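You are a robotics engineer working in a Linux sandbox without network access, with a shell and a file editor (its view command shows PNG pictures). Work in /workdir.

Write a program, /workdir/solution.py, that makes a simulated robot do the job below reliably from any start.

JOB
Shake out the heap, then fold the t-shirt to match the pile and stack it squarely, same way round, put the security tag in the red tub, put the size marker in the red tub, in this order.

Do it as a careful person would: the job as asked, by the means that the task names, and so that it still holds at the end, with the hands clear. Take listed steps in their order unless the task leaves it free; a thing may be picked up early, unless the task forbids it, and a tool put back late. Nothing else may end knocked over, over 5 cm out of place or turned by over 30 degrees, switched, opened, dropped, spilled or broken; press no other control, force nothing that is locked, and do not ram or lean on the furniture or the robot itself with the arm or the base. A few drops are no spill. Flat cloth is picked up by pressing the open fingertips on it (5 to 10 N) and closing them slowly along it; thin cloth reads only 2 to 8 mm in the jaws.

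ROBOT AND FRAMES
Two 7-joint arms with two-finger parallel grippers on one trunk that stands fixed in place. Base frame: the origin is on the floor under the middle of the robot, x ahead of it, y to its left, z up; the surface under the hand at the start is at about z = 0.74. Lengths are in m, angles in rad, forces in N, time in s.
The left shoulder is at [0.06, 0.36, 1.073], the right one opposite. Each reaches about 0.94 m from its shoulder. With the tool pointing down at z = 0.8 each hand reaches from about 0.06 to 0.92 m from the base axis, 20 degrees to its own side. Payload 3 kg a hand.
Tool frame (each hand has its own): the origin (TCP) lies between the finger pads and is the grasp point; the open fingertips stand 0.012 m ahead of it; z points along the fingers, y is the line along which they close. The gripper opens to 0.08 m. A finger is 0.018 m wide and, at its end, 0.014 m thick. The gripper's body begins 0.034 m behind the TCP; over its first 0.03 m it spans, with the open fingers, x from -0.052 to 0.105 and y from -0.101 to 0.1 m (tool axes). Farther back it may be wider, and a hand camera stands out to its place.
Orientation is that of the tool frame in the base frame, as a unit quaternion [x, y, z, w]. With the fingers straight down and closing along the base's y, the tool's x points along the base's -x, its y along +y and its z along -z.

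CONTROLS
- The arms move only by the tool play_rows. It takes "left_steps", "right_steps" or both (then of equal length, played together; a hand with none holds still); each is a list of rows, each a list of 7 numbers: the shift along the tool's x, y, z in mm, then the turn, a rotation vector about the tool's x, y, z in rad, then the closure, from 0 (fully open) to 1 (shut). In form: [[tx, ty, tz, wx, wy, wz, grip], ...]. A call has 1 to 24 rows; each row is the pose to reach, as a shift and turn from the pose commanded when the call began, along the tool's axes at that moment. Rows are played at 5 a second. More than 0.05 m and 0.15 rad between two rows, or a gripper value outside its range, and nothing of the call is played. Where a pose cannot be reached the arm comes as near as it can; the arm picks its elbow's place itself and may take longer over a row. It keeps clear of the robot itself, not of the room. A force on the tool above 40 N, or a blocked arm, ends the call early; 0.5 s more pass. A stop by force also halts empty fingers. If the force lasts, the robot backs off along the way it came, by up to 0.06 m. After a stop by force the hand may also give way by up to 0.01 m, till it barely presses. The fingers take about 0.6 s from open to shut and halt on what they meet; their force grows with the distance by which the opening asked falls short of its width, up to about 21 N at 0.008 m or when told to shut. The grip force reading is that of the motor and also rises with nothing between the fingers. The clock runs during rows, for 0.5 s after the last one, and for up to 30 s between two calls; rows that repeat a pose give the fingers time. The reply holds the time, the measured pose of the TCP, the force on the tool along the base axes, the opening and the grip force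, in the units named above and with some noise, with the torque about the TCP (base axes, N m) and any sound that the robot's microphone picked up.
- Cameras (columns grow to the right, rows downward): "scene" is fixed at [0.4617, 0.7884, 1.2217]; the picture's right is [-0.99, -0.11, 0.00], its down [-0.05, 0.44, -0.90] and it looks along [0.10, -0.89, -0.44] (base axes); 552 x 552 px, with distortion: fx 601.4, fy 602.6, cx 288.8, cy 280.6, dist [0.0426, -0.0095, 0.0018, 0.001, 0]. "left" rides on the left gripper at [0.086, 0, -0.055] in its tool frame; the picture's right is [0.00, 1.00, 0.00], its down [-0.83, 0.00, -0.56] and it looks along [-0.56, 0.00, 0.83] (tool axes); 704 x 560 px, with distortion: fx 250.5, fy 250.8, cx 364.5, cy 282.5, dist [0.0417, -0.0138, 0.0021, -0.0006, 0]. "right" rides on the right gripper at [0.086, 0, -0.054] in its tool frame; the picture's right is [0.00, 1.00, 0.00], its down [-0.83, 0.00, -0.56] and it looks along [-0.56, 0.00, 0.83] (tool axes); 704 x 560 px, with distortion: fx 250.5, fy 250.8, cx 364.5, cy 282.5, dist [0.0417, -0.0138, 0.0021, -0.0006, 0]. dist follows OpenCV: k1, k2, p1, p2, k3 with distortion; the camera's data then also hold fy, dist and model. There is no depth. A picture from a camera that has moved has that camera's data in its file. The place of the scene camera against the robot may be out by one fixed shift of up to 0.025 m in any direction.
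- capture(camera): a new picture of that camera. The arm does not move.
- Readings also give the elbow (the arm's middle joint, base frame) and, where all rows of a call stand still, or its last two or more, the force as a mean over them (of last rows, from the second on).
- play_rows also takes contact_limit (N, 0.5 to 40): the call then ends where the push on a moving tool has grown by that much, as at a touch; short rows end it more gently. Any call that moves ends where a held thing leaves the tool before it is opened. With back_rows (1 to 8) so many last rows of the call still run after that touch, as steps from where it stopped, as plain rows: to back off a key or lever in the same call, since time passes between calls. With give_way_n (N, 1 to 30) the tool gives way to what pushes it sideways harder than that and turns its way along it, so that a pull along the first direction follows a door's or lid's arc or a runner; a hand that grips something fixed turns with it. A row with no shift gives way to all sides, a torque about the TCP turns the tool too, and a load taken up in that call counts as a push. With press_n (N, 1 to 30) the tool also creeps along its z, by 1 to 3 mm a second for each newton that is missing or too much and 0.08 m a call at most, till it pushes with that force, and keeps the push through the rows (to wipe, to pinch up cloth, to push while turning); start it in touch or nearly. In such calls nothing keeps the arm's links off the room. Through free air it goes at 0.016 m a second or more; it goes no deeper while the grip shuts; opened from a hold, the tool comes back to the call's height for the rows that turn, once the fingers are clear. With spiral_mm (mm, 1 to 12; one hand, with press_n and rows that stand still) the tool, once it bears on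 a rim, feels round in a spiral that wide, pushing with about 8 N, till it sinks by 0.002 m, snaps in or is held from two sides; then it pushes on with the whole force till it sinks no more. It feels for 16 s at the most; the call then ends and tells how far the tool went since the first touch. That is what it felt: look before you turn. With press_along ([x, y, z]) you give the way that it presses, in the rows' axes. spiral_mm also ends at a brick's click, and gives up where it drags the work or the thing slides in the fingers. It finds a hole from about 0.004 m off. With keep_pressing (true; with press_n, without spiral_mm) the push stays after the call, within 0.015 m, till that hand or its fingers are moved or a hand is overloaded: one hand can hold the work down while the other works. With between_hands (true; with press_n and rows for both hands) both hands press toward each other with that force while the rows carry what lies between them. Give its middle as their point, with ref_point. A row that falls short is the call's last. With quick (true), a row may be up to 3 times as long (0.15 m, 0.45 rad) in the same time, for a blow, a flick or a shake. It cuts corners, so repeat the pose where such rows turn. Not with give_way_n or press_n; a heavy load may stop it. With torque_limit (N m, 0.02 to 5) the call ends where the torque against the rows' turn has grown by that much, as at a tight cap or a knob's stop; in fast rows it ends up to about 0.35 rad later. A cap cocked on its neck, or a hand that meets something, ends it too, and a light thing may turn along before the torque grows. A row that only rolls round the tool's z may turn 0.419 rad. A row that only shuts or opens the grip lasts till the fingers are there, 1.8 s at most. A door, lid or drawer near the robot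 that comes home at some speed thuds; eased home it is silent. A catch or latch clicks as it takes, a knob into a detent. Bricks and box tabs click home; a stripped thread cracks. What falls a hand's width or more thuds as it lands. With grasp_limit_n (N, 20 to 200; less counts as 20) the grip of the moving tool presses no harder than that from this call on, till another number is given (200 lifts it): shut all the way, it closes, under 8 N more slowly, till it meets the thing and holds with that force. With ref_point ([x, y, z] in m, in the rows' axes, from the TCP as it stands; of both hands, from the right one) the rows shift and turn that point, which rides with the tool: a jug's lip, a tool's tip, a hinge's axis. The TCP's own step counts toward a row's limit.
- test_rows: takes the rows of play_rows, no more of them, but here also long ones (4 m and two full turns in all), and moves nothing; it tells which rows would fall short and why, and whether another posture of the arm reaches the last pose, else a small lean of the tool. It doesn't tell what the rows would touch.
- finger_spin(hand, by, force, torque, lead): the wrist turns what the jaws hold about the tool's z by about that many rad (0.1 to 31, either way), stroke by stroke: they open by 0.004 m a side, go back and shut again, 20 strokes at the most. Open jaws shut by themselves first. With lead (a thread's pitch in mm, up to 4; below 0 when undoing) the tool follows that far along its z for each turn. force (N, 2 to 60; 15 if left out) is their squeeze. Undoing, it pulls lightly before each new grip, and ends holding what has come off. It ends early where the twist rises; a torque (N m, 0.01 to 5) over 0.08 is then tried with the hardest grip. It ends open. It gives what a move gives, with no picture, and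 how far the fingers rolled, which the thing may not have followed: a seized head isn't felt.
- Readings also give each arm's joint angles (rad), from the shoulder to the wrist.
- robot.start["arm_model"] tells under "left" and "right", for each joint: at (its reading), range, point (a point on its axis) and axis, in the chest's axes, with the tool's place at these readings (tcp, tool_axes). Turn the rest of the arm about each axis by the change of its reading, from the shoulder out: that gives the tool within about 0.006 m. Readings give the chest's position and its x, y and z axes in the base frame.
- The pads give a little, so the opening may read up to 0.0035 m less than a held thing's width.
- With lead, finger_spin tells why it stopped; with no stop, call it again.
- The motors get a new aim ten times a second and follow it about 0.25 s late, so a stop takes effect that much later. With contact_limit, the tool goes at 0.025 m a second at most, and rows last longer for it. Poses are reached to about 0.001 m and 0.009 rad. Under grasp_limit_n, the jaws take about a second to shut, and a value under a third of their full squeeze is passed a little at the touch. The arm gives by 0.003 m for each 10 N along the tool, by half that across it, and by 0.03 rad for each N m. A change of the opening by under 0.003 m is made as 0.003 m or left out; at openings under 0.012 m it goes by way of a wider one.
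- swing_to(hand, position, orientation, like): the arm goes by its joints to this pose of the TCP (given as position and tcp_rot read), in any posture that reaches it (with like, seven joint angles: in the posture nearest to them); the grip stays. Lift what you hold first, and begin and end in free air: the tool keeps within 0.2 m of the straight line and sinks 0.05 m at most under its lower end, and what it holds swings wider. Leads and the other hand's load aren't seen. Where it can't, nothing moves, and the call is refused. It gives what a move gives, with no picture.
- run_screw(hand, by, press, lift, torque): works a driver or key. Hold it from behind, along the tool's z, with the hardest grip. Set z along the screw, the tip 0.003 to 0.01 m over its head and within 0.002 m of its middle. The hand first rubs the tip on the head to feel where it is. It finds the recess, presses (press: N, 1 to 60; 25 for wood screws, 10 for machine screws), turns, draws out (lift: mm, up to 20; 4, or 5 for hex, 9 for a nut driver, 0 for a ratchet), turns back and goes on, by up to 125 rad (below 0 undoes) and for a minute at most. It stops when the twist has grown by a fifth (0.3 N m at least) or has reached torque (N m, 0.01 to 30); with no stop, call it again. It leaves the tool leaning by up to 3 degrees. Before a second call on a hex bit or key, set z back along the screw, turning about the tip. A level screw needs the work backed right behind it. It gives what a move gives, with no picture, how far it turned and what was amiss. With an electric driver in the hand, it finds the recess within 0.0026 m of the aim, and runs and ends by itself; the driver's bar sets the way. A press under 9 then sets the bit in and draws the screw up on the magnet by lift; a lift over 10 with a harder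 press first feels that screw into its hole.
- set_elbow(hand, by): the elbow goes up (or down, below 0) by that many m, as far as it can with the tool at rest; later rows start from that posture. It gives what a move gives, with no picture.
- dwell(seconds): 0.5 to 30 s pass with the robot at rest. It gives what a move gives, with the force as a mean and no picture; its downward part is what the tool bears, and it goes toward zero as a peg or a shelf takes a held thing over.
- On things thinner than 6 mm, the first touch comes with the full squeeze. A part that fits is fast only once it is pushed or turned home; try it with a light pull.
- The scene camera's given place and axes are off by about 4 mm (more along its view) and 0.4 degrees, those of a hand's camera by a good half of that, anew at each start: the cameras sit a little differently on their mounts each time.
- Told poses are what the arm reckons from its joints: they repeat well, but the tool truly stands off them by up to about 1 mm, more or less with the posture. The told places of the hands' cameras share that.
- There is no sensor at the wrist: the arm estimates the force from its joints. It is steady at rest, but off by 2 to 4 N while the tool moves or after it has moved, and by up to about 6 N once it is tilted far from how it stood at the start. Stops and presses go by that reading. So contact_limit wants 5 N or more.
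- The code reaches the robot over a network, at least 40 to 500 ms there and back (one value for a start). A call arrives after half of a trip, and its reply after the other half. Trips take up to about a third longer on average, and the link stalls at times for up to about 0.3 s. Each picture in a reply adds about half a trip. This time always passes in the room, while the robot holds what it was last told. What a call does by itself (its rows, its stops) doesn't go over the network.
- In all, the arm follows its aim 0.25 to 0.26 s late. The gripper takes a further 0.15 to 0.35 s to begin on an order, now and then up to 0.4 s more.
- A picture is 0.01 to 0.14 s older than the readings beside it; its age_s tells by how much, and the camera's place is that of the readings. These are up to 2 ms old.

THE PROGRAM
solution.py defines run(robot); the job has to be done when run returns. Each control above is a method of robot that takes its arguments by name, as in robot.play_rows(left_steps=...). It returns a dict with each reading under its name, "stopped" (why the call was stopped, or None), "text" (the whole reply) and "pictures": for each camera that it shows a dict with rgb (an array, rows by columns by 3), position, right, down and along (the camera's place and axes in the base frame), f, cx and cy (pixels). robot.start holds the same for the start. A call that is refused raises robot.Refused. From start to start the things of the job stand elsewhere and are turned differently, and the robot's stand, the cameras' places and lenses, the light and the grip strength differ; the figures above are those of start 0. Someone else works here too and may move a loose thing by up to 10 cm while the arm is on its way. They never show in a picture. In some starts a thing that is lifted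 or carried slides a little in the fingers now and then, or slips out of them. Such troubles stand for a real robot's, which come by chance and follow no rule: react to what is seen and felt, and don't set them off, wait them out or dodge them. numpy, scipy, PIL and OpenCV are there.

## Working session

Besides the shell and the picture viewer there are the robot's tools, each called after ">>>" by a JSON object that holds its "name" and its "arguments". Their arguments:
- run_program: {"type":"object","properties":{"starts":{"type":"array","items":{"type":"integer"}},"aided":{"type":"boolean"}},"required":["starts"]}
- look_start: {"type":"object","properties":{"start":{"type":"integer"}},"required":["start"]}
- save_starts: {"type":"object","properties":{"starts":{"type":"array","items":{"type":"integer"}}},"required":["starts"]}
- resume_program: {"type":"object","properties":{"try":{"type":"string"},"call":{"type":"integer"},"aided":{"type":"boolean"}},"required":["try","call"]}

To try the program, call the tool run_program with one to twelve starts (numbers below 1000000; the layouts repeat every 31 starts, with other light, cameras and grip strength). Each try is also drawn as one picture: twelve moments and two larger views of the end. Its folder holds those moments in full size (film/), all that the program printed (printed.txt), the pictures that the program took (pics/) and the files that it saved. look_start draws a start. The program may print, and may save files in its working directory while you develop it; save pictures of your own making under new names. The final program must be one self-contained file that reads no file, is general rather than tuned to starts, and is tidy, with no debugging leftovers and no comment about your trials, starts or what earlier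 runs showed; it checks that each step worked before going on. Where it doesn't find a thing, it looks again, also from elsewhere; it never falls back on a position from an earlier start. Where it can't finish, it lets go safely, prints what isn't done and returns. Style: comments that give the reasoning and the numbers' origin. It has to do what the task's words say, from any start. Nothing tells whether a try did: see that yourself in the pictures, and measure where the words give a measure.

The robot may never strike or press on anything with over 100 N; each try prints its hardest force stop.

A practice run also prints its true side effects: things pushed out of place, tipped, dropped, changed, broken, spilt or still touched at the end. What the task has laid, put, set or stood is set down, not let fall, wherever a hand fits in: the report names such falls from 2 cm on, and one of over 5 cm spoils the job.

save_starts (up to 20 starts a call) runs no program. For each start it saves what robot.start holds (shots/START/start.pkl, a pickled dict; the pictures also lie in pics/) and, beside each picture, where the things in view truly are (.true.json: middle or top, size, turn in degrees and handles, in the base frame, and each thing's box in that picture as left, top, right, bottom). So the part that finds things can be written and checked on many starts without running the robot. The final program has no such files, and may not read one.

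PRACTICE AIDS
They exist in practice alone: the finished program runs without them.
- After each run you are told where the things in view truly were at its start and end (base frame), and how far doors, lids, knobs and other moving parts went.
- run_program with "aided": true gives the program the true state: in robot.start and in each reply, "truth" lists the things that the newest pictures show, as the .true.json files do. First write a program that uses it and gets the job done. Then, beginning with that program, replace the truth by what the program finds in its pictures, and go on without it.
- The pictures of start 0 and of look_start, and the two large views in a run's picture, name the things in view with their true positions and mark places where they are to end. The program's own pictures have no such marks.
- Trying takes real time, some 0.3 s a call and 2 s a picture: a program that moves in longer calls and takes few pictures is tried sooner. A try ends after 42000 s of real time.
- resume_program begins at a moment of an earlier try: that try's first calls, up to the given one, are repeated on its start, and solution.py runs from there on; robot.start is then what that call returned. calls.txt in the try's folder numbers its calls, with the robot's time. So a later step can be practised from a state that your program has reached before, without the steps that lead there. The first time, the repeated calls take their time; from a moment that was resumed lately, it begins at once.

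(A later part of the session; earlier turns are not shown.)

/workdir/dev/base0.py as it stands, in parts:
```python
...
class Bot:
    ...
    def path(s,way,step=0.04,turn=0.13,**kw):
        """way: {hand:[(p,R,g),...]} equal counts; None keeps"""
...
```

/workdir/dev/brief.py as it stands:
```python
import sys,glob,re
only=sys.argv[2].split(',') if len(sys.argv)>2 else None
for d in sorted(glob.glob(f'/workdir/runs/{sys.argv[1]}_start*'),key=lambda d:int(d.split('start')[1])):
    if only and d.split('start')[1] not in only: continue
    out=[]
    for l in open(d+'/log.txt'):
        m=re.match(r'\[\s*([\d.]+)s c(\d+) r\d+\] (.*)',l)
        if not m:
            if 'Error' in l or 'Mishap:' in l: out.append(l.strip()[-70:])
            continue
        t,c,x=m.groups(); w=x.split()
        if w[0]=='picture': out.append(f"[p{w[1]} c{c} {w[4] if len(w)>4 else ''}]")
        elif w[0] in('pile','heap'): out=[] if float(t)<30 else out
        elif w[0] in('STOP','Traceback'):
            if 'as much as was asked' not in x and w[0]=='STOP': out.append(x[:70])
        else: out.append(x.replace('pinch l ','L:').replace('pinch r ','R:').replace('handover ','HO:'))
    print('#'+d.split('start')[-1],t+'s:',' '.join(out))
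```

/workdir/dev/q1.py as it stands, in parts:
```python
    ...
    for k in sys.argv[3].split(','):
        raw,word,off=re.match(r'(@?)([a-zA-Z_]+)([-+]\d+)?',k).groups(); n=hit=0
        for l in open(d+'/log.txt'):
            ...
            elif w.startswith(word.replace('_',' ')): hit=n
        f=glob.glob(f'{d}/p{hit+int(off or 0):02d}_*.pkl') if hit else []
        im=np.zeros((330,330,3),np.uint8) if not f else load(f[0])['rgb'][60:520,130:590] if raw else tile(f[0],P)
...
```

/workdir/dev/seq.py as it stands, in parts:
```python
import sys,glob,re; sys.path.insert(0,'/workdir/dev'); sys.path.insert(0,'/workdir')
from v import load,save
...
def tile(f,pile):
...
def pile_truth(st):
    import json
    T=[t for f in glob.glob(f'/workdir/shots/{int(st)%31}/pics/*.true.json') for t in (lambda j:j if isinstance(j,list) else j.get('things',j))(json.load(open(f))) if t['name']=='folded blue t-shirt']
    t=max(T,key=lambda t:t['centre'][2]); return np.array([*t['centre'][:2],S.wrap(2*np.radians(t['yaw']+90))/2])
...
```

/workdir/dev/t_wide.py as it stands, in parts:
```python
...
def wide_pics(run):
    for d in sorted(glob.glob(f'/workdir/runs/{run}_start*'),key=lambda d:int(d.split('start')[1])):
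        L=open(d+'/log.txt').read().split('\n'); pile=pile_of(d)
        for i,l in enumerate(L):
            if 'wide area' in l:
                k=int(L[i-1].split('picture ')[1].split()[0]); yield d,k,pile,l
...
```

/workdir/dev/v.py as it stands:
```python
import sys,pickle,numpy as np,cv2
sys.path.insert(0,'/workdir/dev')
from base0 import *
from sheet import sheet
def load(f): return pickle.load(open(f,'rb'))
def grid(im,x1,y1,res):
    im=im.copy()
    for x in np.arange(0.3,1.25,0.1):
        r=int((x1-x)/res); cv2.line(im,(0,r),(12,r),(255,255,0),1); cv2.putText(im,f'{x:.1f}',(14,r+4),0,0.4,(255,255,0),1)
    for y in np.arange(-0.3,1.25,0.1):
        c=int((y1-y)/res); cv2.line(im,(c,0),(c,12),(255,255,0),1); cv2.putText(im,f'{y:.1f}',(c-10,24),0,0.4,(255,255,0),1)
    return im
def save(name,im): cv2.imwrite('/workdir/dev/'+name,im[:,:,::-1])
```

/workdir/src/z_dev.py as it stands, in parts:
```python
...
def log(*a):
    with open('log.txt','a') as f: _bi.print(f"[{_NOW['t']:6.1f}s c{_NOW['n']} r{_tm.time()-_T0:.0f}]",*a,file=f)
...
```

>>> {"name": "run_program", "arguments": {"starts": [67,68,71,74,80,81,85,87,90,92,70,89], "aided": true}}

```text
start 67: the program ran to its end; ended at 328 s after 152 calls; force stops 0; side effects: none; picture: runs/041_start67/film.png
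truly, at the start (base frame, m): blue t-shirt middle [0.669, 0.393, 0.77], its own corners (two of the hem, then the upper outer ends) [[0.598, 0.385, 0.742], [0.653, 0.391, 0.741], [0.705, 0.291, 0.741], [0.609, 0.468, 0.741]], the middle of its top edge [0.756, 0.366, 0.744], 20% lying open; security tag middle [0.492, -0.201, 0.749], turned 15.0 degrees; red tub top [0.634, -0.145, 0.743], turned -100.0 degrees; size marker middle [0.466, -0.094, 0.75], turned 159.0 degrees; rim block pack middle [0.545, -0.499, 0.802], turned -85.0 degrees; folded blue t-shirt middle [0.583, 0.071, 0.771], turned -95.0 degrees; lint sheet pack middle [0.615, -0.499, 0.807], turned -86.0 degrees; folded blue t-shirt middle [0.593, 0.069, 0.75], turned -97.0 degrees; red tub middle [0.634, -0.145, 0.762], turned -100.0 degrees; display hook middle [0.735, -0.44, 0.807], turned -90.0 degrees; lint sheet pack middle [0.545, -0.582, 0.807], turned -86.0 degrees; rim block pack middle [0.615, -0.582, 0.802], turned -94.0 degrees; display hook middle [0.735, -0.5, 0.807], turned -90.0 degrees; display hook middle [0.735, -0.56, 0.807], turned -90.0 degrees
truly, at the end (base frame, m): blue t-shirt middle [0.567, 0.079, 0.797], its own corners (two of the hem, then the upper outer ends) [[0.671, 0.108, 0.801], [0.643, 0.027, 0.795], [0.607, 0.085, 0.793], [0.576, 0.132, 0.782]], the middle of its top edge [0.679, 0.094, 0.798], 25% lying open; security tag middle [0.62, -0.139, 0.753], turned -88.0 degrees; red tub top [0.634, -0.145, 0.743], turned -100.0 degrees; size marker middle [0.667, -0.148, 0.754], turned -101.0 degrees; rim block pack middle [0.545, -0.499, 0.802], turned -85.0 degrees; red tub middle [0.634, -0.145, 0.762], turned -100.0 degrees; lint sheet pack middle [0.615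, -0.499, 0.807], turned -86.0 degrees; lint sheet pack middle [0.545, -0.582, 0.807], turned -86.0 degrees; rim block pack middle [0.615, -0.582, 0.802], turned -94.0 degrees; display hook middle [0.735, -0.44, 0.807], turned -90.0 degrees

start 68: the program ran to its end; ended at 280 s after 148 calls; force stops 0; side effects: none; picture: runs/041_start68/film.png
truly, at the start (base frame, m): blue t-shirt middle [0.668, 0.393, 0.77], its own corners (two of the hem, then the upper outer ends) [[0.598, 0.385, 0.742], [0.653, 0.391, 0.741], [0.705, 0.291, 0.741], [0.609, 0.468, 0.741]], the middle of its top edge [0.755, 0.366, 0.744], 20% lying open; security tag middle [0.549, -0.163, 0.749], turned -23.0 degrees; red tub top [0.67, -0.162, 0.743], turned -91.0 degrees; size marker middle [0.485, -0.132, 0.75], turned -147.0 degrees; lint sheet pack middle [0.615, -0.499, 0.807], turned -86.0 degrees; rim block pack middle [0.545, -0.499, 0.802], turned -85.0 degrees; folded blue t-shirt middle [0.582, 0.057, 0.771], turned -89.0 degrees; display hook middle [0.735, -0.44, 0.807], turned -90.0 degrees; folded blue t-shirt middle [0.592, 0.061, 0.75], turned -91.0 degrees; display hook middle [0.735, -0.5, 0.807], turned -90.0 degrees; lint sheet pack middle [0.545, -0.582, 0.807], turned -85.0 degrees; rim block pack middle [0.615, -0.582, 0.802], turned -94.0 degrees; display hook middle [0.735, -0.56, 0.807], turned -90.0 degrees; red tub middle [0.67, -0.162, 0.762], turned -91.0 degrees
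truly, at the end (base frame, m): blue t-shirt middle [0.573, 0.066, 0.797], its own corners (two of the hem, then the upper outer ends) [[0.668, 0.091, 0.794], [0.657, 0.003, 0.783], [0.575, 0.08, 0.796], [0.619, 0.093, 0.782]], the middle of its top edge [0.68, 0.07, 0.785], 26% lying open; security tag middle [0.656, -0.163, 0.753], turned 4.0 degrees; red tub top [0.67, -0.162, 0.743], turned -91.0 degrees; size marker middle [0.721, -0.167, 0.754], turned -179.0 degrees; rim block pack middle [0.545, -0.499, 0.802], turned -85.0 degrees; lint sheet pack middle [0.615, -0.499, 0.807], turned -86.0 degrees; red tub middle [0.67, -0.162, 0.762], turned -91.0 degrees; lint sheet pack middle [0.545, -0.582, 0.807], turned -85.0 degrees; rim block pack middle [0.615, -0.582, 0.802], turned -94.0 degrees; display hook middle [0.735, -0.44, 0.807], turned -90.0 degrees

start 71: the program ran to its end; ended at 275 s after 147 calls; force stops 0; side effects: none; picture: runs/041_start71/film.png
truly, at the start (base frame, m): blue t-shirt middle [0.669, 0.493, 0.77], its own corners (two of the hem, then the upper outer ends) [[0.598, 0.485, 0.742], [0.653, 0.491, 0.741], [0.705, 0.391, 0.741], [0.609, 0.568, 0.741]], the middle of its top edge [0.756, 0.466, 0.744], 20% lying open; security tag middle [0.509, -0.034, 0.749], turned 153.0 degrees; red tub top [0.636, -0.013, 0.743], turned -88.0 degrees; size marker middle [0.552, -0.113, 0.75], turned -162.0 degrees; folded blue t-shirt middle [0.578, 0.186, 0.771], turned -84.0 degrees; folded blue t-shirt middle [0.59, 0.195, 0.75], turned -87.0 degrees; rim block pack middle [0.545, -0.399, 0.802], turned -85.0 degrees; lint sheet pack middle [0.615, -0.399, 0.807], turned -86.0 degrees; red tub middle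 [0.636, -0.013, 0.762], turned -88.0 degrees; display hook middle [0.735, -0.34, 0.807], turned -90.0 degrees; lint sheet pack middle [0.545, -0.482, 0.807], turned -86.0 degrees; display hook middle [0.735, -0.4, 0.807], turned -90.0 degrees; rim block pack middle [0.615, -0.482, 0.802], turned -94.0 degrees
truly, at the end (base frame, m): blue t-shirt middle [0.56, 0.187, 0.799], its own corners (two of the hem, then the upper outer ends) [[0.652, 0.23, 0.788], [0.644, 0.142, 0.792], [0.557, 0.196, 0.789], [0.593, 0.215, 0.783]], the middle of its top edge [0.662, 0.189, 0.783], 25% lying open; security tag middle [0.628, -0.004, 0.753], turned 91.0 degrees; red tub top [0.636, -0.013, 0.743], turned -88.0 degrees; size marker middle [0.665, -0.013, 0.754], turned -88.0 degrees; rim block pack middle [0.545, -0.399, 0.802], turned -85.0 degrees; lint sheet pack middle [0.615, -0.399, 0.807], turned -86.0 degrees; lint sheet pack middle [0.545, -0.482, 0.807], turned -86.0 degrees; rim block pack middle [0.615, -0.482, 0.802], turned -94.0 degrees; display hook middle [0.735, -0.34, 0.807], turned -90.0 degrees; display hook middle [0.735, -0.4, 0.807], turned -90.0 degrees; red tub middle [0.636, -0.013, 0.762], turned -88.0 degrees; display hook middle [0.735, -0.46, 0.807], turned -90.0 degrees

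start 74: the program ran to its end; ended at 266 s after 141 calls; force stops 0; side effects: none; picture: runs/041_start74/film.png
truly, at the start (base frame, m): blue t-shirt middle [0.669, 0.393, 0.77], its own corners (two of the hem, then the upper outer ends) [[0.598, 0.385, 0.742], [0.653, 0.391, 0.741], [0.705, 0.291, 0.741], [0.609, 0.468, 0.741]], the middle of its top edge [0.756, 0.366, 0.744], 20% lying open; security tag middle [0.481, -0.128, 0.749], turned -18.0 degrees; red tub top [0.643, -0.15, 0.743], turned -79.0 degrees; size marker middle [0.529, -0.204, 0.75], turned -53.0 degrees; rim block pack middle [0.545, -0.499, 0.802], turned -85.0 degrees; folded blue t-shirt middle [0.569, 0.121, 0.771], turned -91.0 degrees; lint sheet pack middle [0.615, -0.499, 0.807], turned -86.0 degrees; folded blue t-shirt middle [0.579, 0.122, 0.75], turned -94.0 degrees; red tub middle [0.643, -0.15, 0.762], turned -79.0 degrees; display hook middle [0.735, -0.44, 0.807], turned -90.0 degrees; lint sheet pack middle [0.545, -0.582, 0.807], turned -86.0 degrees; rim block pack middle [0.615, -0.582, 0.802], turned -94.0 degrees; display hook middle [0.735, -0.5, 0.807], turned -90.0 degrees
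truly, at the end (base frame, m): blue t-shirt middle [0.559, 0.124, 0.799], its own corners (two of the hem, then the upper outer ends) [[0.653, 0.131, 0.786], [0.627, 0.077, 0.783], [0.551, 0.149, 0.802], [0.581, 0.166, 0.782]], the middle of its top edge [0.661, 0.135, 0.809], 23% lying open; security tag middle [0.621, -0.147, 0.753], turned -168.0 degrees; red tub top [0.643, -0.15, 0.743], turned -79.0 degrees; size marker middle [0.67, -0.146, 0.754], turned 99.0 degrees; rim block pack middle [0.545, -0.499, 0.802], turned -85.0 degrees; lint sheet pack middle [0.615, -0.499, 0.807], turned -86.0 degrees; red tub middle [0.643, -0.15, 0.762], turned -79.0 degrees; lint sheet pack middle [0.545, -0.582, 0.807], turned -86.0 degrees; rim block pack middle [0.615, -0.582, 0.802], turned -94.0 degrees; display hook middle [0.735, -0.44, 0.807], turned -90.0 degrees

start 80: the program ran to its end; ended at 229 s after 112 calls; force stops 0; side effects: none; picture: runs/041_start80/film.png
truly, at the start (base frame, m): blue t-shirt middle [0.668, 0.443, 0.77], its own corners (two of the hem, then the upper outer ends) [[0.598, 0.435, 0.742], [0.653, 0.441, 0.741], [0.705, 0.341, 0.741], [0.609, 0.518, 0.741]], the middle of its top edge [0.755, 0.416, 0.744], 20% lying open; security tag middle [0.549, -0.125, 0.749], turned -131.0 degrees; red tub top [0.657, -0.056, 0.743], turned -90.0 degrees; size marker middle [0.485, -0.137, 0.75], turned 103.0 degrees; folded blue t-shirt middle [0.586, 0.181, 0.771], turned -96.0 degrees; folded blue t-shirt middle [0.596, 0.178, 0.75], turned -99.0 degrees; rim block pack middle [0.545, -0.449, 0.802], turned -85.0 degrees; lint sheet pack middle [0.615, -0.449, 0.807], turned -86.0 degrees; red tub middle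 [0.657, -0.056, 0.762], turned -90.0 degrees; lint sheet pack middle [0.545, -0.532, 0.807], turned -85.0 degrees; display hook middle [0.735, -0.39, 0.807], turned -90.0 degrees; rim block pack middle [0.615, -0.532, 0.802], turned -94.0 degrees; clothes basket middle [0.88, 0.066, 0.765], turned -93.0 degrees; display hook middle [0.735, -0.45, 0.807], turned -90.0 degrees; display hook middle [0.735, -0.51, 0.807], turned -90.0 degrees
truly, at the end (base frame, m): blue t-shirt middle [0.571, 0.194, 0.796], its own corners (two of the hem, then the upper outer ends) [[0.668, 0.239, 0.783], [0.65, 0.13, 0.783], [0.587, 0.208, 0.787], [0.617, 0.193, 0.789]], the middle of its top edge [0.673, 0.177, 0.785], 27% lying open; security tag middle [0.549, -0.125, 0.749], turned -131.0 degrees; red tub top [0.657, -0.056, 0.743], turned -90.0 degrees; size marker middle [0.485, -0.137, 0.75], turned 103.0 degrees; rim block pack middle [0.545, -0.449, 0.802], turned -85.0 degrees; lint sheet pack middle [0.615, -0.449, 0.807], turned -86.0 degrees; lint sheet pack middle [0.545, -0.532, 0.807], turned -85.0 degrees; rim block pack middle [0.615, -0.532, 0.802], turned -94.0 degrees; display hook middle [0.735, -0.39, 0.807], turned -90.0 degrees; red tub middle [0.657, -0.056, 0.762], turned -90.0 degrees; display hook middle [0.735, -0.45, 0.807], turned -90.0 degrees

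start 81: the program ran to its end; ended at 314 s after 135 calls; force stops 0; side effects: tee is still touched; picture: runs/041_start81/film.png
truly, at the start (base frame, m): blue t-shirt middle [0.669, 0.393, 0.77], its own corners (two of the hem, then the upper outer ends) [[0.598, 0.385, 0.742], [0.653, 0.391, 0.741], [0.705, 0.291, 0.741], [0.609, 0.468, 0.741]], the middle of its top edge [0.756, 0.366, 0.744], 20% lying open; security tag middle [0.46, -0.074, 0.749], turned -141.0 degrees; red tub top [0.595, -0.131, 0.743], turned -83.0 degrees; size marker middle [0.49, -0.17, 0.75], turned -12.0 degrees; folded blue t-shirt middle [0.582, 0.079, 0.771], turned -90.0 degrees; folded blue t-shirt middle [0.592, 0.082, 0.75], turned -92.0 degrees; red tub middle [0.595, -0.131, 0.762], turned -83.0 degrees; rim block pack middle [0.545, -0.499, 0.802], turned -85.0 degrees; clothes basket middle [0.871, 0.003, 0.765], turned -86.0 degrees; lint sheet pack middle [0.615, -0.499, 0.807], turned -86.0 degrees; lint sheet pack middle [0.545, -0.582, 0.807], turned -86.0 degrees; display hook middle [0.735, -0.44, 0.807], turned -90.0 degrees
truly, at the end (base frame, m): blue t-shirt middle [0.681, 0.383, 0.75], its own corners (two of the hem, then the upper outer ends) [[0.589, 0.441, 0.772], [0.82, 0.568, 0.742], [0.579, 0.549, 0.75], [0.747, 0.213, 0.744]], the middle of its top edge [0.695, 0.4, 0.742], 42% lying open; security tag middle [0.46, -0.074, 0.749], turned -141.0 degrees; red tub top [0.595, -0.131, 0.743], turned -83.0 degrees; size marker middle [0.49, -0.17, 0.75], turned -12.0 degrees; rim block pack middle [0.545, -0.499, 0.802], turned -85.0 degrees; red tub middle [0.595, -0.131, 0.762], turned -83.0 degrees; lint sheet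 pack middle [0.615, -0.499, 0.807], turned -86.0 degrees; lint sheet pack middle [0.545, -0.582, 0.807], turned -86.0 degrees; rim block pack middle [0.615, -0.582, 0.802], turned -94.0 degrees; display hook middle [0.735, -0.44, 0.807], turned -90.0 degrees
EXC     ~~~~~~~~~~~~~^^
  File "solution.py", line 726, in open_out
    T_cap()  #dev
    ~~~~~^^
  File "solution.py", line 1164, in T_cap
    if _NOW['t']>CAP: raise RuntimeError('cap')
                      ^^^^^^^^^^^^^^^^^^^^^^^^^
RuntimeError: cap

start 85: the program ran to its end; ended at 254 s after 113 calls; force stops 0; side effects: none; picture: runs/041_start85/film.png
truly, at the start (base frame, m): blue t-shirt middle [0.719, 0.293, 0.77], its own corners (two of the hem, then the upper outer ends) [[0.648, 0.285, 0.742], [0.703, 0.291, 0.741], [0.755, 0.191, 0.741], [0.659, 0.368, 0.741]], the middle of its top edge [0.805, 0.266, 0.744], 20% lying open; security tag middle [0.529, -0.294, 0.749], turned -143.0 degrees; red tub top [0.641, -0.194, 0.743], turned -96.0 degrees; size marker middle [0.531, -0.234, 0.75], turned 10.0 degrees; folded blue t-shirt middle [0.617, 0.004, 0.771], turned -94.0 degrees; folded blue t-shirt middle [0.627, 0.003, 0.75], turned -97.0 degrees; red tub middle [0.641, -0.194, 0.762], turned -96.0 degrees; rim block pack middle [0.595, -0.599, 0.802], turned -85.0 degrees; lint sheet pack middle [0.665, -0.599, 0.807], turned -86.0 degrees; lint sheet pack middle [0.595, -0.682, 0.807], turned -85.0 degrees
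truly, at the end (base frame, m): blue t-shirt middle [0.599, 0.024, 0.791], its own corners (two of the hem, then the upper outer ends) [[0.685, 0.08, 0.783], [0.7, -0.042, 0.783], [0.624, 0.037, 0.782], [0.525, 0.138, 0.785]], the middle of its top edge [0.673, -0.013, 0.816], 28% lying open; security tag middle [0.529, -0.294, 0.749], turned -143.0 degrees; red tub top [0.641, -0.194, 0.743], turned -96.0 degrees; size marker middle [0.531, -0.234, 0.75], turned 10.0 degrees; red tub middle [0.641, -0.194, 0.762], turned -96.0 degrees; folded blue t-shirt middle [0.617, 0.004, 0.771], turned -94.0 degrees; rim block pack middle [0.595, -0.599, 0.802], turned -85.0 degrees

start 87: the program ran to its end; ended at 314 s after 135 calls; force stops 0; side effects: tee is still touched; picture: runs/041_start87/film.png
truly, at the start (base frame, m): blue t-shirt middle [0.668, 0.393, 0.77], its own corners (two of the hem, then the upper outer ends) [[0.598, 0.385, 0.742], [0.653, 0.391, 0.741], [0.705, 0.291, 0.741], [0.609, 0.468, 0.741]], the middle of its top edge [0.755, 0.366, 0.744], 20% lying open; security tag middle [0.478, -0.032, 0.749], turned 176.0 degrees; red tub top [0.639, -0.142, 0.743], turned -66.0 degrees; size marker middle [0.518, -0.125, 0.75], turned 57.0 degrees; folded blue t-shirt middle [0.578, 0.12, 0.771], turned -88.0 degrees; folded blue t-shirt middle [0.588, 0.125, 0.75], turned -91.0 degrees; rim block pack middle [0.545, -0.499, 0.802], turned -85.0 degrees; lint sheet pack middle [0.615, -0.499, 0.807], turned -86.0 degrees; lint sheet pack middle [0.545, -0.582, 0.807], turned -85.0 degrees; red tub middle [0.639, -0.142, 0.762], turned -66.0 degrees; clothes basket middle [0.878, 0.012, 0.765], turned -87.0 degrees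; rim block pack middle [0.615, -0.582, 0.802], turned -94.0 degrees; display hook middle [0.735, -0.44, 0.807], turned -90.0 degrees; display hook middle [0.735, -0.5, 0.807], turned -90.0 degrees
truly, at the end (base frame, m): blue t-shirt middle [0.663, 0.366, 0.756], its own corners (two of the hem, then the upper outer ends) [[0.687, 0.394, 0.742], [0.819, 0.547, 0.743], [0.525, 0.531, 0.751], [0.718, 0.213, 0.741]], the middle of its top edge [0.579, 0.362, 0.743], 45% lying open; security tag middle [0.478, -0.032, 0.749], turned 176.0 degrees; red tub top [0.639, -0.142, 0.743], turned -66.0 degrees; size marker middle [0.518, -0.125, 0.75], turned 57.0 degrees; folded blue t-shirt middle [0.588, 0.125, 0.75], turned -91.0 degrees; folded blue t-shirt middle [0.578, 0.12, 0.771], turned -88.0 degrees; rim block pack middle [0.545, -0.499, 0.802], turned -85.0 degrees; lint sheet pack middle [0.615, -0.499, 0.807], turned -86.0 degrees; red tub middle [0.639, -0.142, 0.762], turned -66.0 degrees; lint sheet pack middle [0.545, -0.582, 0.807], turned -85.0 degrees; rim block pack middle [0.615, -0.582, 0.802], turned -94.0 degrees; display hook middle [0.735, -0.44, 0.807], turned -90.0 degrees
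EXC     ~~~~~~~~~~~~~^^
  File "solution.py", line 726, in open_out
    T_cap()  #dev
    ~~~~~^^
  File "solution.py", line 1164, in T_cap
    if _NOW['t']>CAP: raise RuntimeError('cap')
                      ^^^^^^^^^^^^^^^^^^^^^^^^^
RuntimeError: cap

start 90: the program ran to its end; ended at 303 s after 146 calls; force stops 0; side effects: none; picture: runs/041_start90/film.png
truly, at the start (base frame, m): blue t-shirt middle [0.669, 0.393, 0.77], its own corners (two of the hem, then the upper outer ends) [[0.598, 0.385, 0.742], [0.653, 0.391, 0.741], [0.705, 0.291, 0.741], [0.609, 0.468, 0.741]], the middle of its top edge [0.756, 0.366, 0.744], 20% lying open; security tag middle [0.517, -0.165, 0.749], turned -152.0 degrees; red tub top [0.659, -0.13, 0.743], turned -79.0 degrees; size marker middle [0.602, -0.228, 0.75], turned -113.0 degrees; folded blue t-shirt middle [0.577, 0.066, 0.771], turned -87.0 degrees; folded blue t-shirt middle [0.589, 0.072, 0.75], turned -89.0 degrees; rim block pack middle [0.545, -0.499, 0.802], turned -85.0 degrees; lint sheet pack middle [0.615, -0.499, 0.807], turned -86.0 degrees; lint sheet pack middle [0.545, -0.582, 0.807], turned -86.0 degrees; red tub middle [0.659, -0.13, 0.762], turned -79.0 degrees
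truly, at the end (base frame, m): blue t-shirt middle [0.565, 0.071, 0.797], its own corners (two of the hem, then the upper outer ends) [[0.644, 0.114, 0.793], [0.662, 0.022, 0.794], [0.573, 0.097, 0.79], [0.608, 0.061, 0.787]], the middle of its top edge [0.668, 0.092, 0.783], 27% lying open; security tag middle [0.64, -0.133, 0.753], turned -67.0 degrees; red tub top [0.659, -0.13, 0.743], turned -79.0 degrees; size marker middle [0.684, -0.124, 0.754], turned -169.0 degrees; rim block pack middle [0.545, -0.499, 0.802], turned -85.0 degrees; lint sheet pack middle [0.615, -0.499, 0.807], turned -86.0 degrees; red tub middle [0.659, -0.13, 0.762], turned -79.0 degrees; lint sheet pack middle [0.545, -0.582, 0.807], turned -86.0 degrees; rim block pack middle [0.615, -0.582, 0.802], turned -94.0 degrees; display hook middle [0.735, -0.44, 0.807], turned -90.0 degrees

start 92: the program ran to its end; ended at 276 s after 143 calls; force stops 0; side effects: none; picture: runs/041_start92/film.png
truly, at the start (base frame, m): blue t-shirt middle [0.668, 0.393, 0.77], its own corners (two of the hem, then the upper outer ends) [[0.598, 0.385, 0.742], [0.653, 0.391, 0.741], [0.705, 0.291, 0.741], [0.609, 0.468, 0.741]], the middle of its top edge [0.755, 0.366, 0.744], 20% lying open; security tag middle [0.465, -0.202, 0.749], turned -20.0 degrees; red tub top [0.672, -0.149, 0.743], turned -95.0 degrees; size marker middle [0.5, -0.15, 0.75], turned 107.0 degrees; rim block pack middle [0.545, -0.499, 0.802], turned -85.0 degrees; lint sheet pack middle [0.615, -0.499, 0.807], turned -86.0 degrees; lint sheet pack middle [0.545, -0.582, 0.807], turned -85.0 degrees; rim block pack middle [0.615, -0.582, 0.802], turned -94.0 degrees; display hook middle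 [0.735, -0.44, 0.807], turned -90.0 degrees; display hook middle [0.735, -0.5, 0.807], turned -90.0 degrees; folded blue t-shirt middle [0.563, 0.09, 0.771], turned -88.0 degrees; display hook middle [0.735, -0.56, 0.807], turned -90.0 degrees; folded blue t-shirt middle [0.573, 0.095, 0.75], turned -91.0 degrees; red tub middle [0.672, -0.149, 0.762], turned -95.0 degrees
truly, at the end (base frame, m): blue t-shirt middle [0.556, 0.097, 0.797], its own corners (two of the hem, then the upper outer ends) [[0.657, 0.143, 0.791], [0.637, 0.026, 0.79], [0.57, 0.122, 0.801], [0.594, 0.112, 0.782]], the middle of its top edge [0.662, 0.086, 0.783], 26% lying open; security tag middle [0.657, -0.15, 0.753], turned -4.0 degrees; red tub top [0.672, -0.149, 0.743], turned -95.0 degrees; size marker middle [0.706, -0.15, 0.754], turned -95.0 degrees; rim block pack middle [0.545, -0.499, 0.802], turned -85.0 degrees; lint sheet pack middle [0.615, -0.499, 0.807], turned -86.0 degrees; red tub middle [0.672, -0.149, 0.762], turned -95.0 degrees; lint sheet pack middle [0.545, -0.582, 0.807], turned -85.0 degrees; rim block pack middle [0.615, -0.582, 0.802], turned -94.0 degrees; display hook middle [0.735, -0.44, 0.807], turned -90.0 degrees

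start 70: the program ran to its end; ended at 420 s after 180 calls; force stops 0; side effects: none; picture: runs/041_start70/film.png
truly, at the start (base frame, m): blue t-shirt middle [0.651, 0.418, 0.77], its own corners (two of the hem, then the upper outer ends) [[0.722, 0.426, 0.742], [0.666, 0.419, 0.741], [0.615, 0.519, 0.741], [0.711, 0.342, 0.741]], the middle of its top edge [0.564, 0.444, 0.744], 20% lying open; security tag middle [0.471, -0.069, 0.749], turned 18.0 degrees; red tub top [0.62, -0.07, 0.743], turned -97.0 degrees; size marker middle [0.473, -0.147, 0.75], turned 79.0 degrees; folded blue t-shirt middle [0.588, 0.135, 0.771], turned -82.0 degrees; rim block pack middle [0.545, -0.449, 0.802], turned -85.0 degrees; lint sheet pack middle [0.615, -0.449, 0.807], turned -86.0 degrees; folded blue t-shirt middle [0.599, 0.145, 0.75], turned -85.0 degrees; display hook middle [0.735, -0.39, 0.807], turned -90.0 degrees; lint sheet pack middle [0.545, -0.532, 0.807], turned -85.0 degrees; rim block pack middle [0.615, -0.532, 0.802], turned -94.0 degrees; display hook middle [0.735, -0.45, 0.807], turned -90.0 degrees; red tub middle [0.62, -0.07, 0.762], turned -97.0 degrees; display hook middle [0.735, -0.51, 0.807], turned -90.0 degrees
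truly, at the end (base frame, m): blue t-shirt middle [0.581, 0.142, 0.796], its own corners (two of the hem, then the upper outer ends) [[0.688, 0.195, 0.783], [0.67, 0.095, 0.786], [0.584, 0.175, 0.793], [0.601, 0.141, 0.782]], the middle of its top edge [0.687, 0.152, 0.783], 27% lying open; security tag middle [0.471, -0.069, 0.749], turned 18.0 degrees; red tub top [0.62, -0.07, 0.743], turned -97.0 degrees; size marker middle [0.473, -0.147, 0.75], turned 79.0 degrees; rim block pack middle [0.545, -0.449, 0.802], turned -85.0 degrees; lint sheet pack middle [0.615, -0.449, 0.807], turned -86.0 degrees; lint sheet pack middle [0.545, -0.532, 0.807], turned -85.0 degrees; rim block pack middle [0.615, -0.532, 0.802], turned -94.0 degrees; red tub middle [0.62, -0.07, 0.762], turned -97.0 degrees; display hook middle [0.735, -0.39, 0.807], turned -90.0 degrees; display hook middle [0.735, -0.45, 0.807], turned -90.0 degrees
EXC .py", line 134, in call
    reply = getattr(self.robot, control)(**arguments)
  File "solution.py", line 1177, in call
    if _NOW['t']>HARD: raise RuntimeError('hard cap')
                       ^^^^^^^^^^^^^^^^^^^^^^^^^^^^^^
RuntimeError: hard cap

start 89: the program ran to its end; ended at 421 s after 209 calls; force stops 0; side effects: none; picture: runs/041_start89/film.png
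truly, at the start (base frame, m): blue t-shirt middle [0.651, 0.468, 0.77], its own corners (two of the hem, then the upper outer ends) [[0.722, 0.476, 0.742], [0.666, 0.469, 0.741], [0.615, 0.569, 0.741], [0.711, 0.392, 0.741]], the middle of its top edge [0.564, 0.494, 0.744], 20% lying open; security tag middle [0.518, -0.095, 0.749], turned -92.0 degrees; red tub top [0.647, 0.01, 0.743], turned -88.0 degrees; size marker middle [0.548, -0.036, 0.75], turned -142.0 degrees; folded blue t-shirt middle [0.575, 0.213, 0.771], turned -82.0 degrees; folded blue t-shirt middle [0.586, 0.224, 0.75], turned -84.0 degrees; display hook middle [0.735, -0.34, 0.807], turned -90.0 degrees; lint sheet pack middle [0.615, -0.399, 0.807], turned -86.0 degrees; display hook middle [0.735, -0.4, 0.807], turned -90.0 degrees; rim block pack middle [0.545, -0.399, 0.802], turned -85.0 degrees; red tub middle [0.647, 0.01, 0.762], turned -88.0 degrees; display hook middle [0.735, -0.46, 0.807], turned -90.0 degrees; rim block pack middle [0.615, -0.482, 0.802], turned -94.0 degrees; lint sheet pack middle [0.545, -0.482, 0.807], turned -85.0 degrees; clothes basket middle [0.858, 0.074, 0.765], turned -89.0 degrees
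truly, at the end (base frame, m): blue t-shirt middle [0.564, 0.219, 0.8], its own corners (two of the hem, then the upper outer ends) [[0.65, 0.224, 0.783], [0.612, 0.175, 0.801], [0.532, 0.243, 0.805], [0.602, 0.203, 0.782]], the middle of its top edge [0.662, 0.234, 0.799], 22% lying open; security tag middle [0.627, 0.004, 0.753], turned -89.0 degrees; red tub top [0.647, 0.01, 0.743], turned -88.0 degrees; size marker middle [0.675, 0.009, 0.754], turned -178.0 degrees; red tub middle [0.647, 0.01, 0.762], turned -88.0 degrees; folded blue t-shirt middle [0.575, 0.213, 0.771], turned -82.0 degrees; clothes basket middle [0.858, 0.074, 0.765], turned -89.0 degrees; folded blue t-shirt middle [0.586, 0.224, 0.75], turned -84.0 degrees; display hook middle [0.735, -0.34, 0.807], turned -90.0 degrees
EXC .py", line 134, in call
    reply = getattr(self.robot, control)(**arguments)
  File "solution.py", line 1177, in call
    if _NOW['t']>HARD: raise RuntimeError('hard cap')
                       ^^^^^^^^^^^^^^^^^^^^^^^^^^^^^^
RuntimeError: hard cap
```

```bash
cd /workdir; cat > dev/ends.py <<'E'
import sys,glob,re; sys.path.insert(0,'/workdir/dev'); sys.path.insert(0,'/workdir')
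from seq import *
# ends.py run spec [cols] [starts]: one tile per start
run=sys.argv[1]; ims=[]; cols=int(sys.argv[3]) if len(sys.argv)>3 else 5
for d in sorted(glob.glob(f'/workdir/runs/{run}_start*'),key=lambda d:int(d.split('start')[1])):
    st=d.split('start')[1]
    if len(sys.argv)>4 and st not in sys.argv[4].split(','): continue
    for k in sys.argv[2].split(','):
        raw,word,off=re.match(r'(@?)([a-zA-Z_]+)([-+]\d+)?',k).groups(); n=hit=0
        for l in open(d+'/log.txt'):
            w=l.split('] ',1)[-1]
            if w.startswith('picture'): n=int(w.split()[1])
            elif w.startswith(word.replace('_',' ')): hit=n
        f=glob.glob(f'{d}/p{hit+int(off or 0):02d}_*.pkl') if hit else []
        if f: ims.append(cv2.resize(load(f[0])['rgb'][60:520,130:590],(330,330),interpolation=cv2.INTER_AREA) if raw else tile(f[0],pile_truth(st)))
while len(ims)%cols: ims.append(ims[0]*0)
save('o.png',np.vstack([np.hstack(ims[k:k+cols]) for k in range(0,len(ims),cols)]))
E
python3 dev/brief.py 041 | sed 's/\[p\([0-9]*\) c[0-9]* [0-9.]*\]/p\1/g; s/hang {[^}]*}//; s/laid {[^}]*}//; s/end {.*//; s/^\(#[0-9]*\).*seams/\1 seams/; s/stroke [^p]*//g; s/ edge 0[.0-9]*//g; s/nominal [^]]*\]//' ; python3 dev/ends.py 041 stack-1
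```

```text
#67 seams 0.012 0.039 h0-right neck [0.412 0.561] seen [0.418 0.543]  p10 fit 0.003 [0.418 0.547] -0.44 size 0.227 area 0.072 p11 fit 0.003 [0.455 0.501] -0.1 size 0.235 area 0.078 L:s2:3 g2.5 p12 profile 1 0.138 0.087 [96, 100, 101, 100] L:s3:3 g3.8 p13 profile -1 0.12 0.071 [69, 72, 71, 71] p14 p15 packet 0.016 skew -0.1 size 0.215 0.173 off [0.084 0.036] p16 packet 0.038 skew 0.02 size 0.196 0.176 off [-0.003 -0.005] p17 p18 packet gaps 0.0097 0.0074 p19  p20  p21 p22 stack 0.019 0.231 0.186 0.92 seam 0.081 p23 
#68 seams 0.013 0.051 h0-right neck [0.419 0.564] seen [0.422 0.554]  p10 fit 0.005 [0.425 0.556] -0.48 size 0.229 area 0.075 p11 fit 0.004 [0.46  0.521] -0.16 size 0.232 area 0.08 L:s2:1 g1.9 p12 profile 1 0.164 0.087 [108, 109, 110, 111] L:s3:3 g4.3 p13 profile -1 0.124 0.061 [69, 73, 73, 70] p14 p15 packet 0.01 skew -0.16 size 0.225 0.177 off [0.086 0.054] p16 packet 0.023 skew -0.02 size 0.2 0.18 off [-0.01   0.003] p17 packet 0.018 skew 0.02 size 0.202 0.18 off [-0.    -0.001] p18 p19 packet gaps 0.01 0.0077 p20  p21  p22 p23 stack 0.019 0.242 0.193 0.89 seam 0.072 p24 
#70 seams 0.014 0.045 h0-right neck [0.408 0.533] seen [0.406 0.522]  p16 fit 0.012 [0.404 0.534] -0.46 size 0.222 area 0.072 p17 fit 0.008 [0.459 0.492] -0.12 size 0.228 area 0.082 p18 fit 0.008 [0.466 0.497] 0.02 size 0.227 area 0.082 L:s2:2 g3.0 p19 profile 1 0.152 0.087 [95, 96, 95, 94] L:s3:0 g2.8 p20 profile -1 0.159 0.076 [87, 92, 92, 92] p21 p22 p23 p24 packet 0.006 skew -0.02 size 0.22 0.184 off [0.094 0.047] p25 packet 0.026 skew 0.02 size 0.206 0.187 off [-0.008 -0.001] p26 p27 packet gaps 0.0083 0.0083 p28  p29  p30 p31 stack 0.024 0.23 0.21 0.88 seam 0.102 if _NOW['t']>HARD: raise RuntimeError('hard cap') RuntimeError: hard cap
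#71 seams 0.016 0.066 h0-right neck [0.42  0.562] seen [0.424 0.551]  p10 fit 0.004 [0.421 0.552] -0.48 size 0.222 area 0.071 p11 fit 0.004 [0.467 0.55 ] -0.14 size 0.226 area 0.077 p12 fit 0.003 [0.474 0.556] 0.0 size 0.224 area 0.077 L:s2:2 g2.9 p13 profile 1 0.153 0.087 [88, 92, 92, 90] L:s3:4 g3.2 p14 profile -1 0.106 0.08 [86, 88, 88, 90] p15 p16 packet 0.012 skew -0.02 size 0.216 0.176 off [0.102 0.103] p17 packet 0.03 skew -0.02 size 0.196 0.177 off [-0.006  0.003] p18 p19 packet gaps 0.0078 0.007 p20  p21  p22 p23 stack 0.018 0.213 0.2 0.9 seam 0.109 p24 
#74 seams 0.012 0.05 h0-right neck [0.419 0.551] seen [0.422 0.541]  p9 fit 0.007 [0.424 0.55 ] -0.46 size 0.221 area 0.072 p10 fit 0.007 [0.456 0.509] -0.16 size 0.219 area 0.075 L:s2:0 g3.7 p11 profile 1 0.154 0.087 [99, 101, 101, 99] L:s3:3/h0:7 g4.3 p12 profile -1 0.114 0.071 [76, 79, 78, 76] p13 p14 packet 0.023 skew -0.18 size 0.21 0.173 off [0.094 0.048] p15 packet 0.048 skew 0.02 size 0.187 0.171 off [-0.003  0.003] p16 p17 packet gaps 0.0102 0.0072 p18  p19  p20 p21 stack 0.013 0.227 0.176 0.9 seam 0.095 p22 
#80 seams 0.013 0.06 h0-right neck [0.42  0.546] seen [0.423 0.544]  p10 fit 0.002 [0.422 0.539] -0.44 size 0.22 area 0.073 p11 fit 0.003 [0.459 0.557] -0.1 size 0.222 area 0.077 p12 fit 0.001 [0.466 0.568] 0.0 size 0.224 area 0.077 L:s2:1 g2.6 p13 profile 1 0.159 0.087 [94, 96, 98, 96] L:s3:3/h0:7 g3.2 p14 profile -1 0.11 0.074 [94, 94, 94, 94] p15 p16 packet 0.012 skew -0.02 size 0.209 0.189 off [0.099 0.115] p17 packet 0.034 skew 0.02 size 0.193 0.187 off [-0.003 -0.001] p18 p19 packet gaps 0.008 0.0083 p20  p21  p22 p23 stack 0.029 0.219 0.208 0.9 seam 0.097 p24 
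#81 313.8s: p4 L:s2:3/n:3 g3.7 HO:g4.4 p5 L:h0:1 g4.1 taut 0.35 0.414  p6 wide area 0.076 depths 0.17 0.13 hem 0.058 L:s3:0/h1:5 g2.6 taut 0.31 0.414  p7 wide area 0.071 depths 0.18 0.18 hem 0.066 p8 L:h1:4 g3.3 HO:g6.3 p9 L:s3:1 g2.6 taut 0.29 0.411  p10 wide area 0.083 depths 0.22 0.08 hem 0.09 L:n:4 g2.2 taut 0.25 0.352 stop p11 wide area 0.056 depths 0.13 0.18 hem 0.042 p12 L:s2:2 g3.3 HO:g4.8 p13 L:s2:1 g3.7 taut 0.25 0.393 stop p14 wide area 0.079 depths 0.2 0.2 hem 0.07 L:h1:1 g3.0 taut 0.28 0.401 stop p15 wide area 0.057 depths 0.13 0.21 hem 0.087 p16 L:s2:1 g3.0 if _NOW['t']>CAP: raise RuntimeError('cap') RuntimeError: cap
#85 seams 0.016 0.023 h0-right neck [0.454 0.535] seen [0.455 0.528]  p10 fit 0.007 [0.45  0.538] -0.5 size 0.211 area 0.063 p11 fit 0.004 [0.508 0.514] -0.3 size 0.216 area 0.074 p12 fit 0.003 [0.514 0.484] -0.06 size 0.216 area 0.074 L:s2:1 g3.4 p13 profile 1 0.158 0.087 [87, 89, 90, 89] L:s3:3/h0:7 g4.5 p14 profile -1 0.105 0.082 [93, 95, 97, 97] p15 p16 packet 0.02 skew -0.06 size 0.205 0.184 off [0.099 0.035] p17 packet 0.042 skew -0.02 size 0.188 0.183 off [-0.003  0.003] p18 p19 packet gaps 0.0029 0.0089 p20  p21  p22 p23 stack 0.059 0.244 0.216 0.8 seam 0.11 p24 
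#87 314.4s: p4 L:s2:3/n:4 g4.0 HO:g7.7 p5 L:h0:1 g2.1 taut 0.28 0.414  p6 wide area 0.082 depths 0.2 0.04 hem 0.053 L:s3:1 g2.9 taut 0.28 0.387 stop p7 wide area 0.082 depths 0.23 0.24 hem 0.054 p8 L:h1:1 g3.6 HO:g6.2 p9 L:s3:0 g3.2 taut 0.27 0.417  p10 wide area 0.061 depths 0.17 0.0 hem 0.036 L:n:3 g3.0 taut 0.22 0.316 stop p11 wide area 0.05 depths 0.11 0.18 hem 0.064 p12 L:s2:5/s3:7 g3.7 HO:g5.6 p13 L:s2:0 g2.6 taut 0.25 0.375 stop p14 wide area 0.057 depths 0.11 0.18 hem 0.016 L:h1:1 g3.0 taut 0.28 0.382 stop p15 wide area 0.064 depths 0.21 0.19 hem 0.133 p16 L:n:6 g4.1 if _NOW['t']>CAP: raise RuntimeError('cap') RuntimeError: cap
#89 seams 0.013 0.05 h0-right neck [0.42  0.566] seen [0.422 0.563]  p18 fit 0.007 [0.418 0.562] -0.5 size 0.221 area 0.071 p19 fit 0.007 [0.459 0.566] -0.14 size 0.221 area 0.076 p20 fit 0.003 [0.466 0.584] 0.0 size 0.22 area 0.076 L:s2:0 g3.5 p21 profile 1 0.165 0.087 [90, 92, 92, 86] L:s3:2/h0:7 g4.2 p22 profile -1 0.102 0.08 [71, 76, 78, 76] p23 p24 packet 0.044 skew -0.02 size 0.204 0.167 off [0.107 0.123] p25 packet 0.049 skew 0.04 size 0.188 0.169 off [-0.004 -0.003] p26 p27 packet gaps 0.0086 0.0083 p28  p29  p30 p31 stack 0.021 0.212 0.193 0.89 seam 0.093 p32 
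#90 seams 0.014 0.041 h0-right neck [0.404 0.54 ] seen [0.406 0.531]  p9 fit 0.002 [0.408 0.535] -0.4 size 0.229 area 0.073 p10 fit 0.005 [0.454 0.494] -0.08 size 0.234 area 0.081 L:s2:3 g2.5 p11 profile 1 0.153 0.087 [93, 93, 92, 91] L:s3:3 g4.3 p12 profile -1 0.114 0.078 [80, 83, 83, 82] p13 p14 packet 0.014 skew -0.1 size 0.226 0.176 off [0.08 0.04] p15 packet 0.019 skew 0.02 size 0.204 0.178 off [-0.008 -0.001] p16 packet 0.014 skew 0.02 size 0.207 0.18 off [-0.002 -0.005] p17 p18 packet gaps 0.009 0.0079 p19  p20  p21 p22 stack 0.014 0.239 0.195 0.89 seam 0.093 p23 
#92 seams 0.013 0.049 h0-right neck [0.412 0.545] seen [0.418 0.534]  p9 fit 0.001 [0.413 0.537] -0.42 size 0.222 area 0.073 p10 fit 0.004 [0.455 0.501] -0.1 size 0.228 area 0.077 L:s2:2 g3.0 p11 profile 1 0.15 0.087 [90, 91, 93, 90] L:s3:3 g4.6 p12 profile -1 0.107 0.079 [87, 91, 90, 90] p13 p14 packet 0.014 skew -0.12 size 0.213 0.176 off [0.09  0.054] p15 packet 0.027 skew 0.02 size 0.194 0.179 off [-0.006 -0.001] p16 p17 packet gaps 0.009 0.0082 p18  p19  p20 p21 stack 0.016 0.223 0.191 0.92 seam 0.087 p22 
```

View /workdir/dev/o.png

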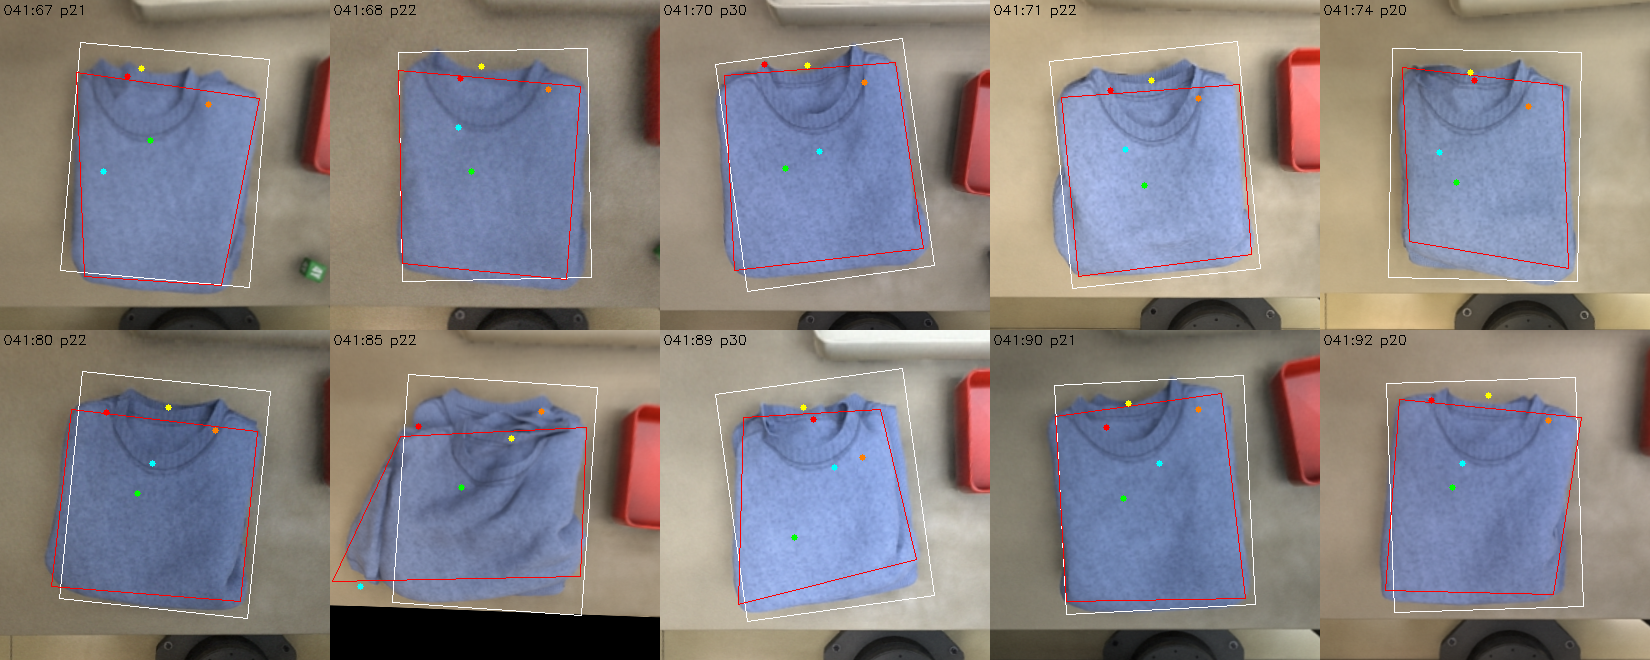

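```bash
cd /workdir; cp src/c_job.py dev/c_job_041.py; python3 dev/ends.py 041 profile-2,profile 5 67,68,71,74,80,85,89,90,92,70; cp dev/o.png dev/o1.png;  python3 dev/tp.py o.png 7 0.0026 041:81:4-16 041:87:4-16
```

```text
(no output)
```

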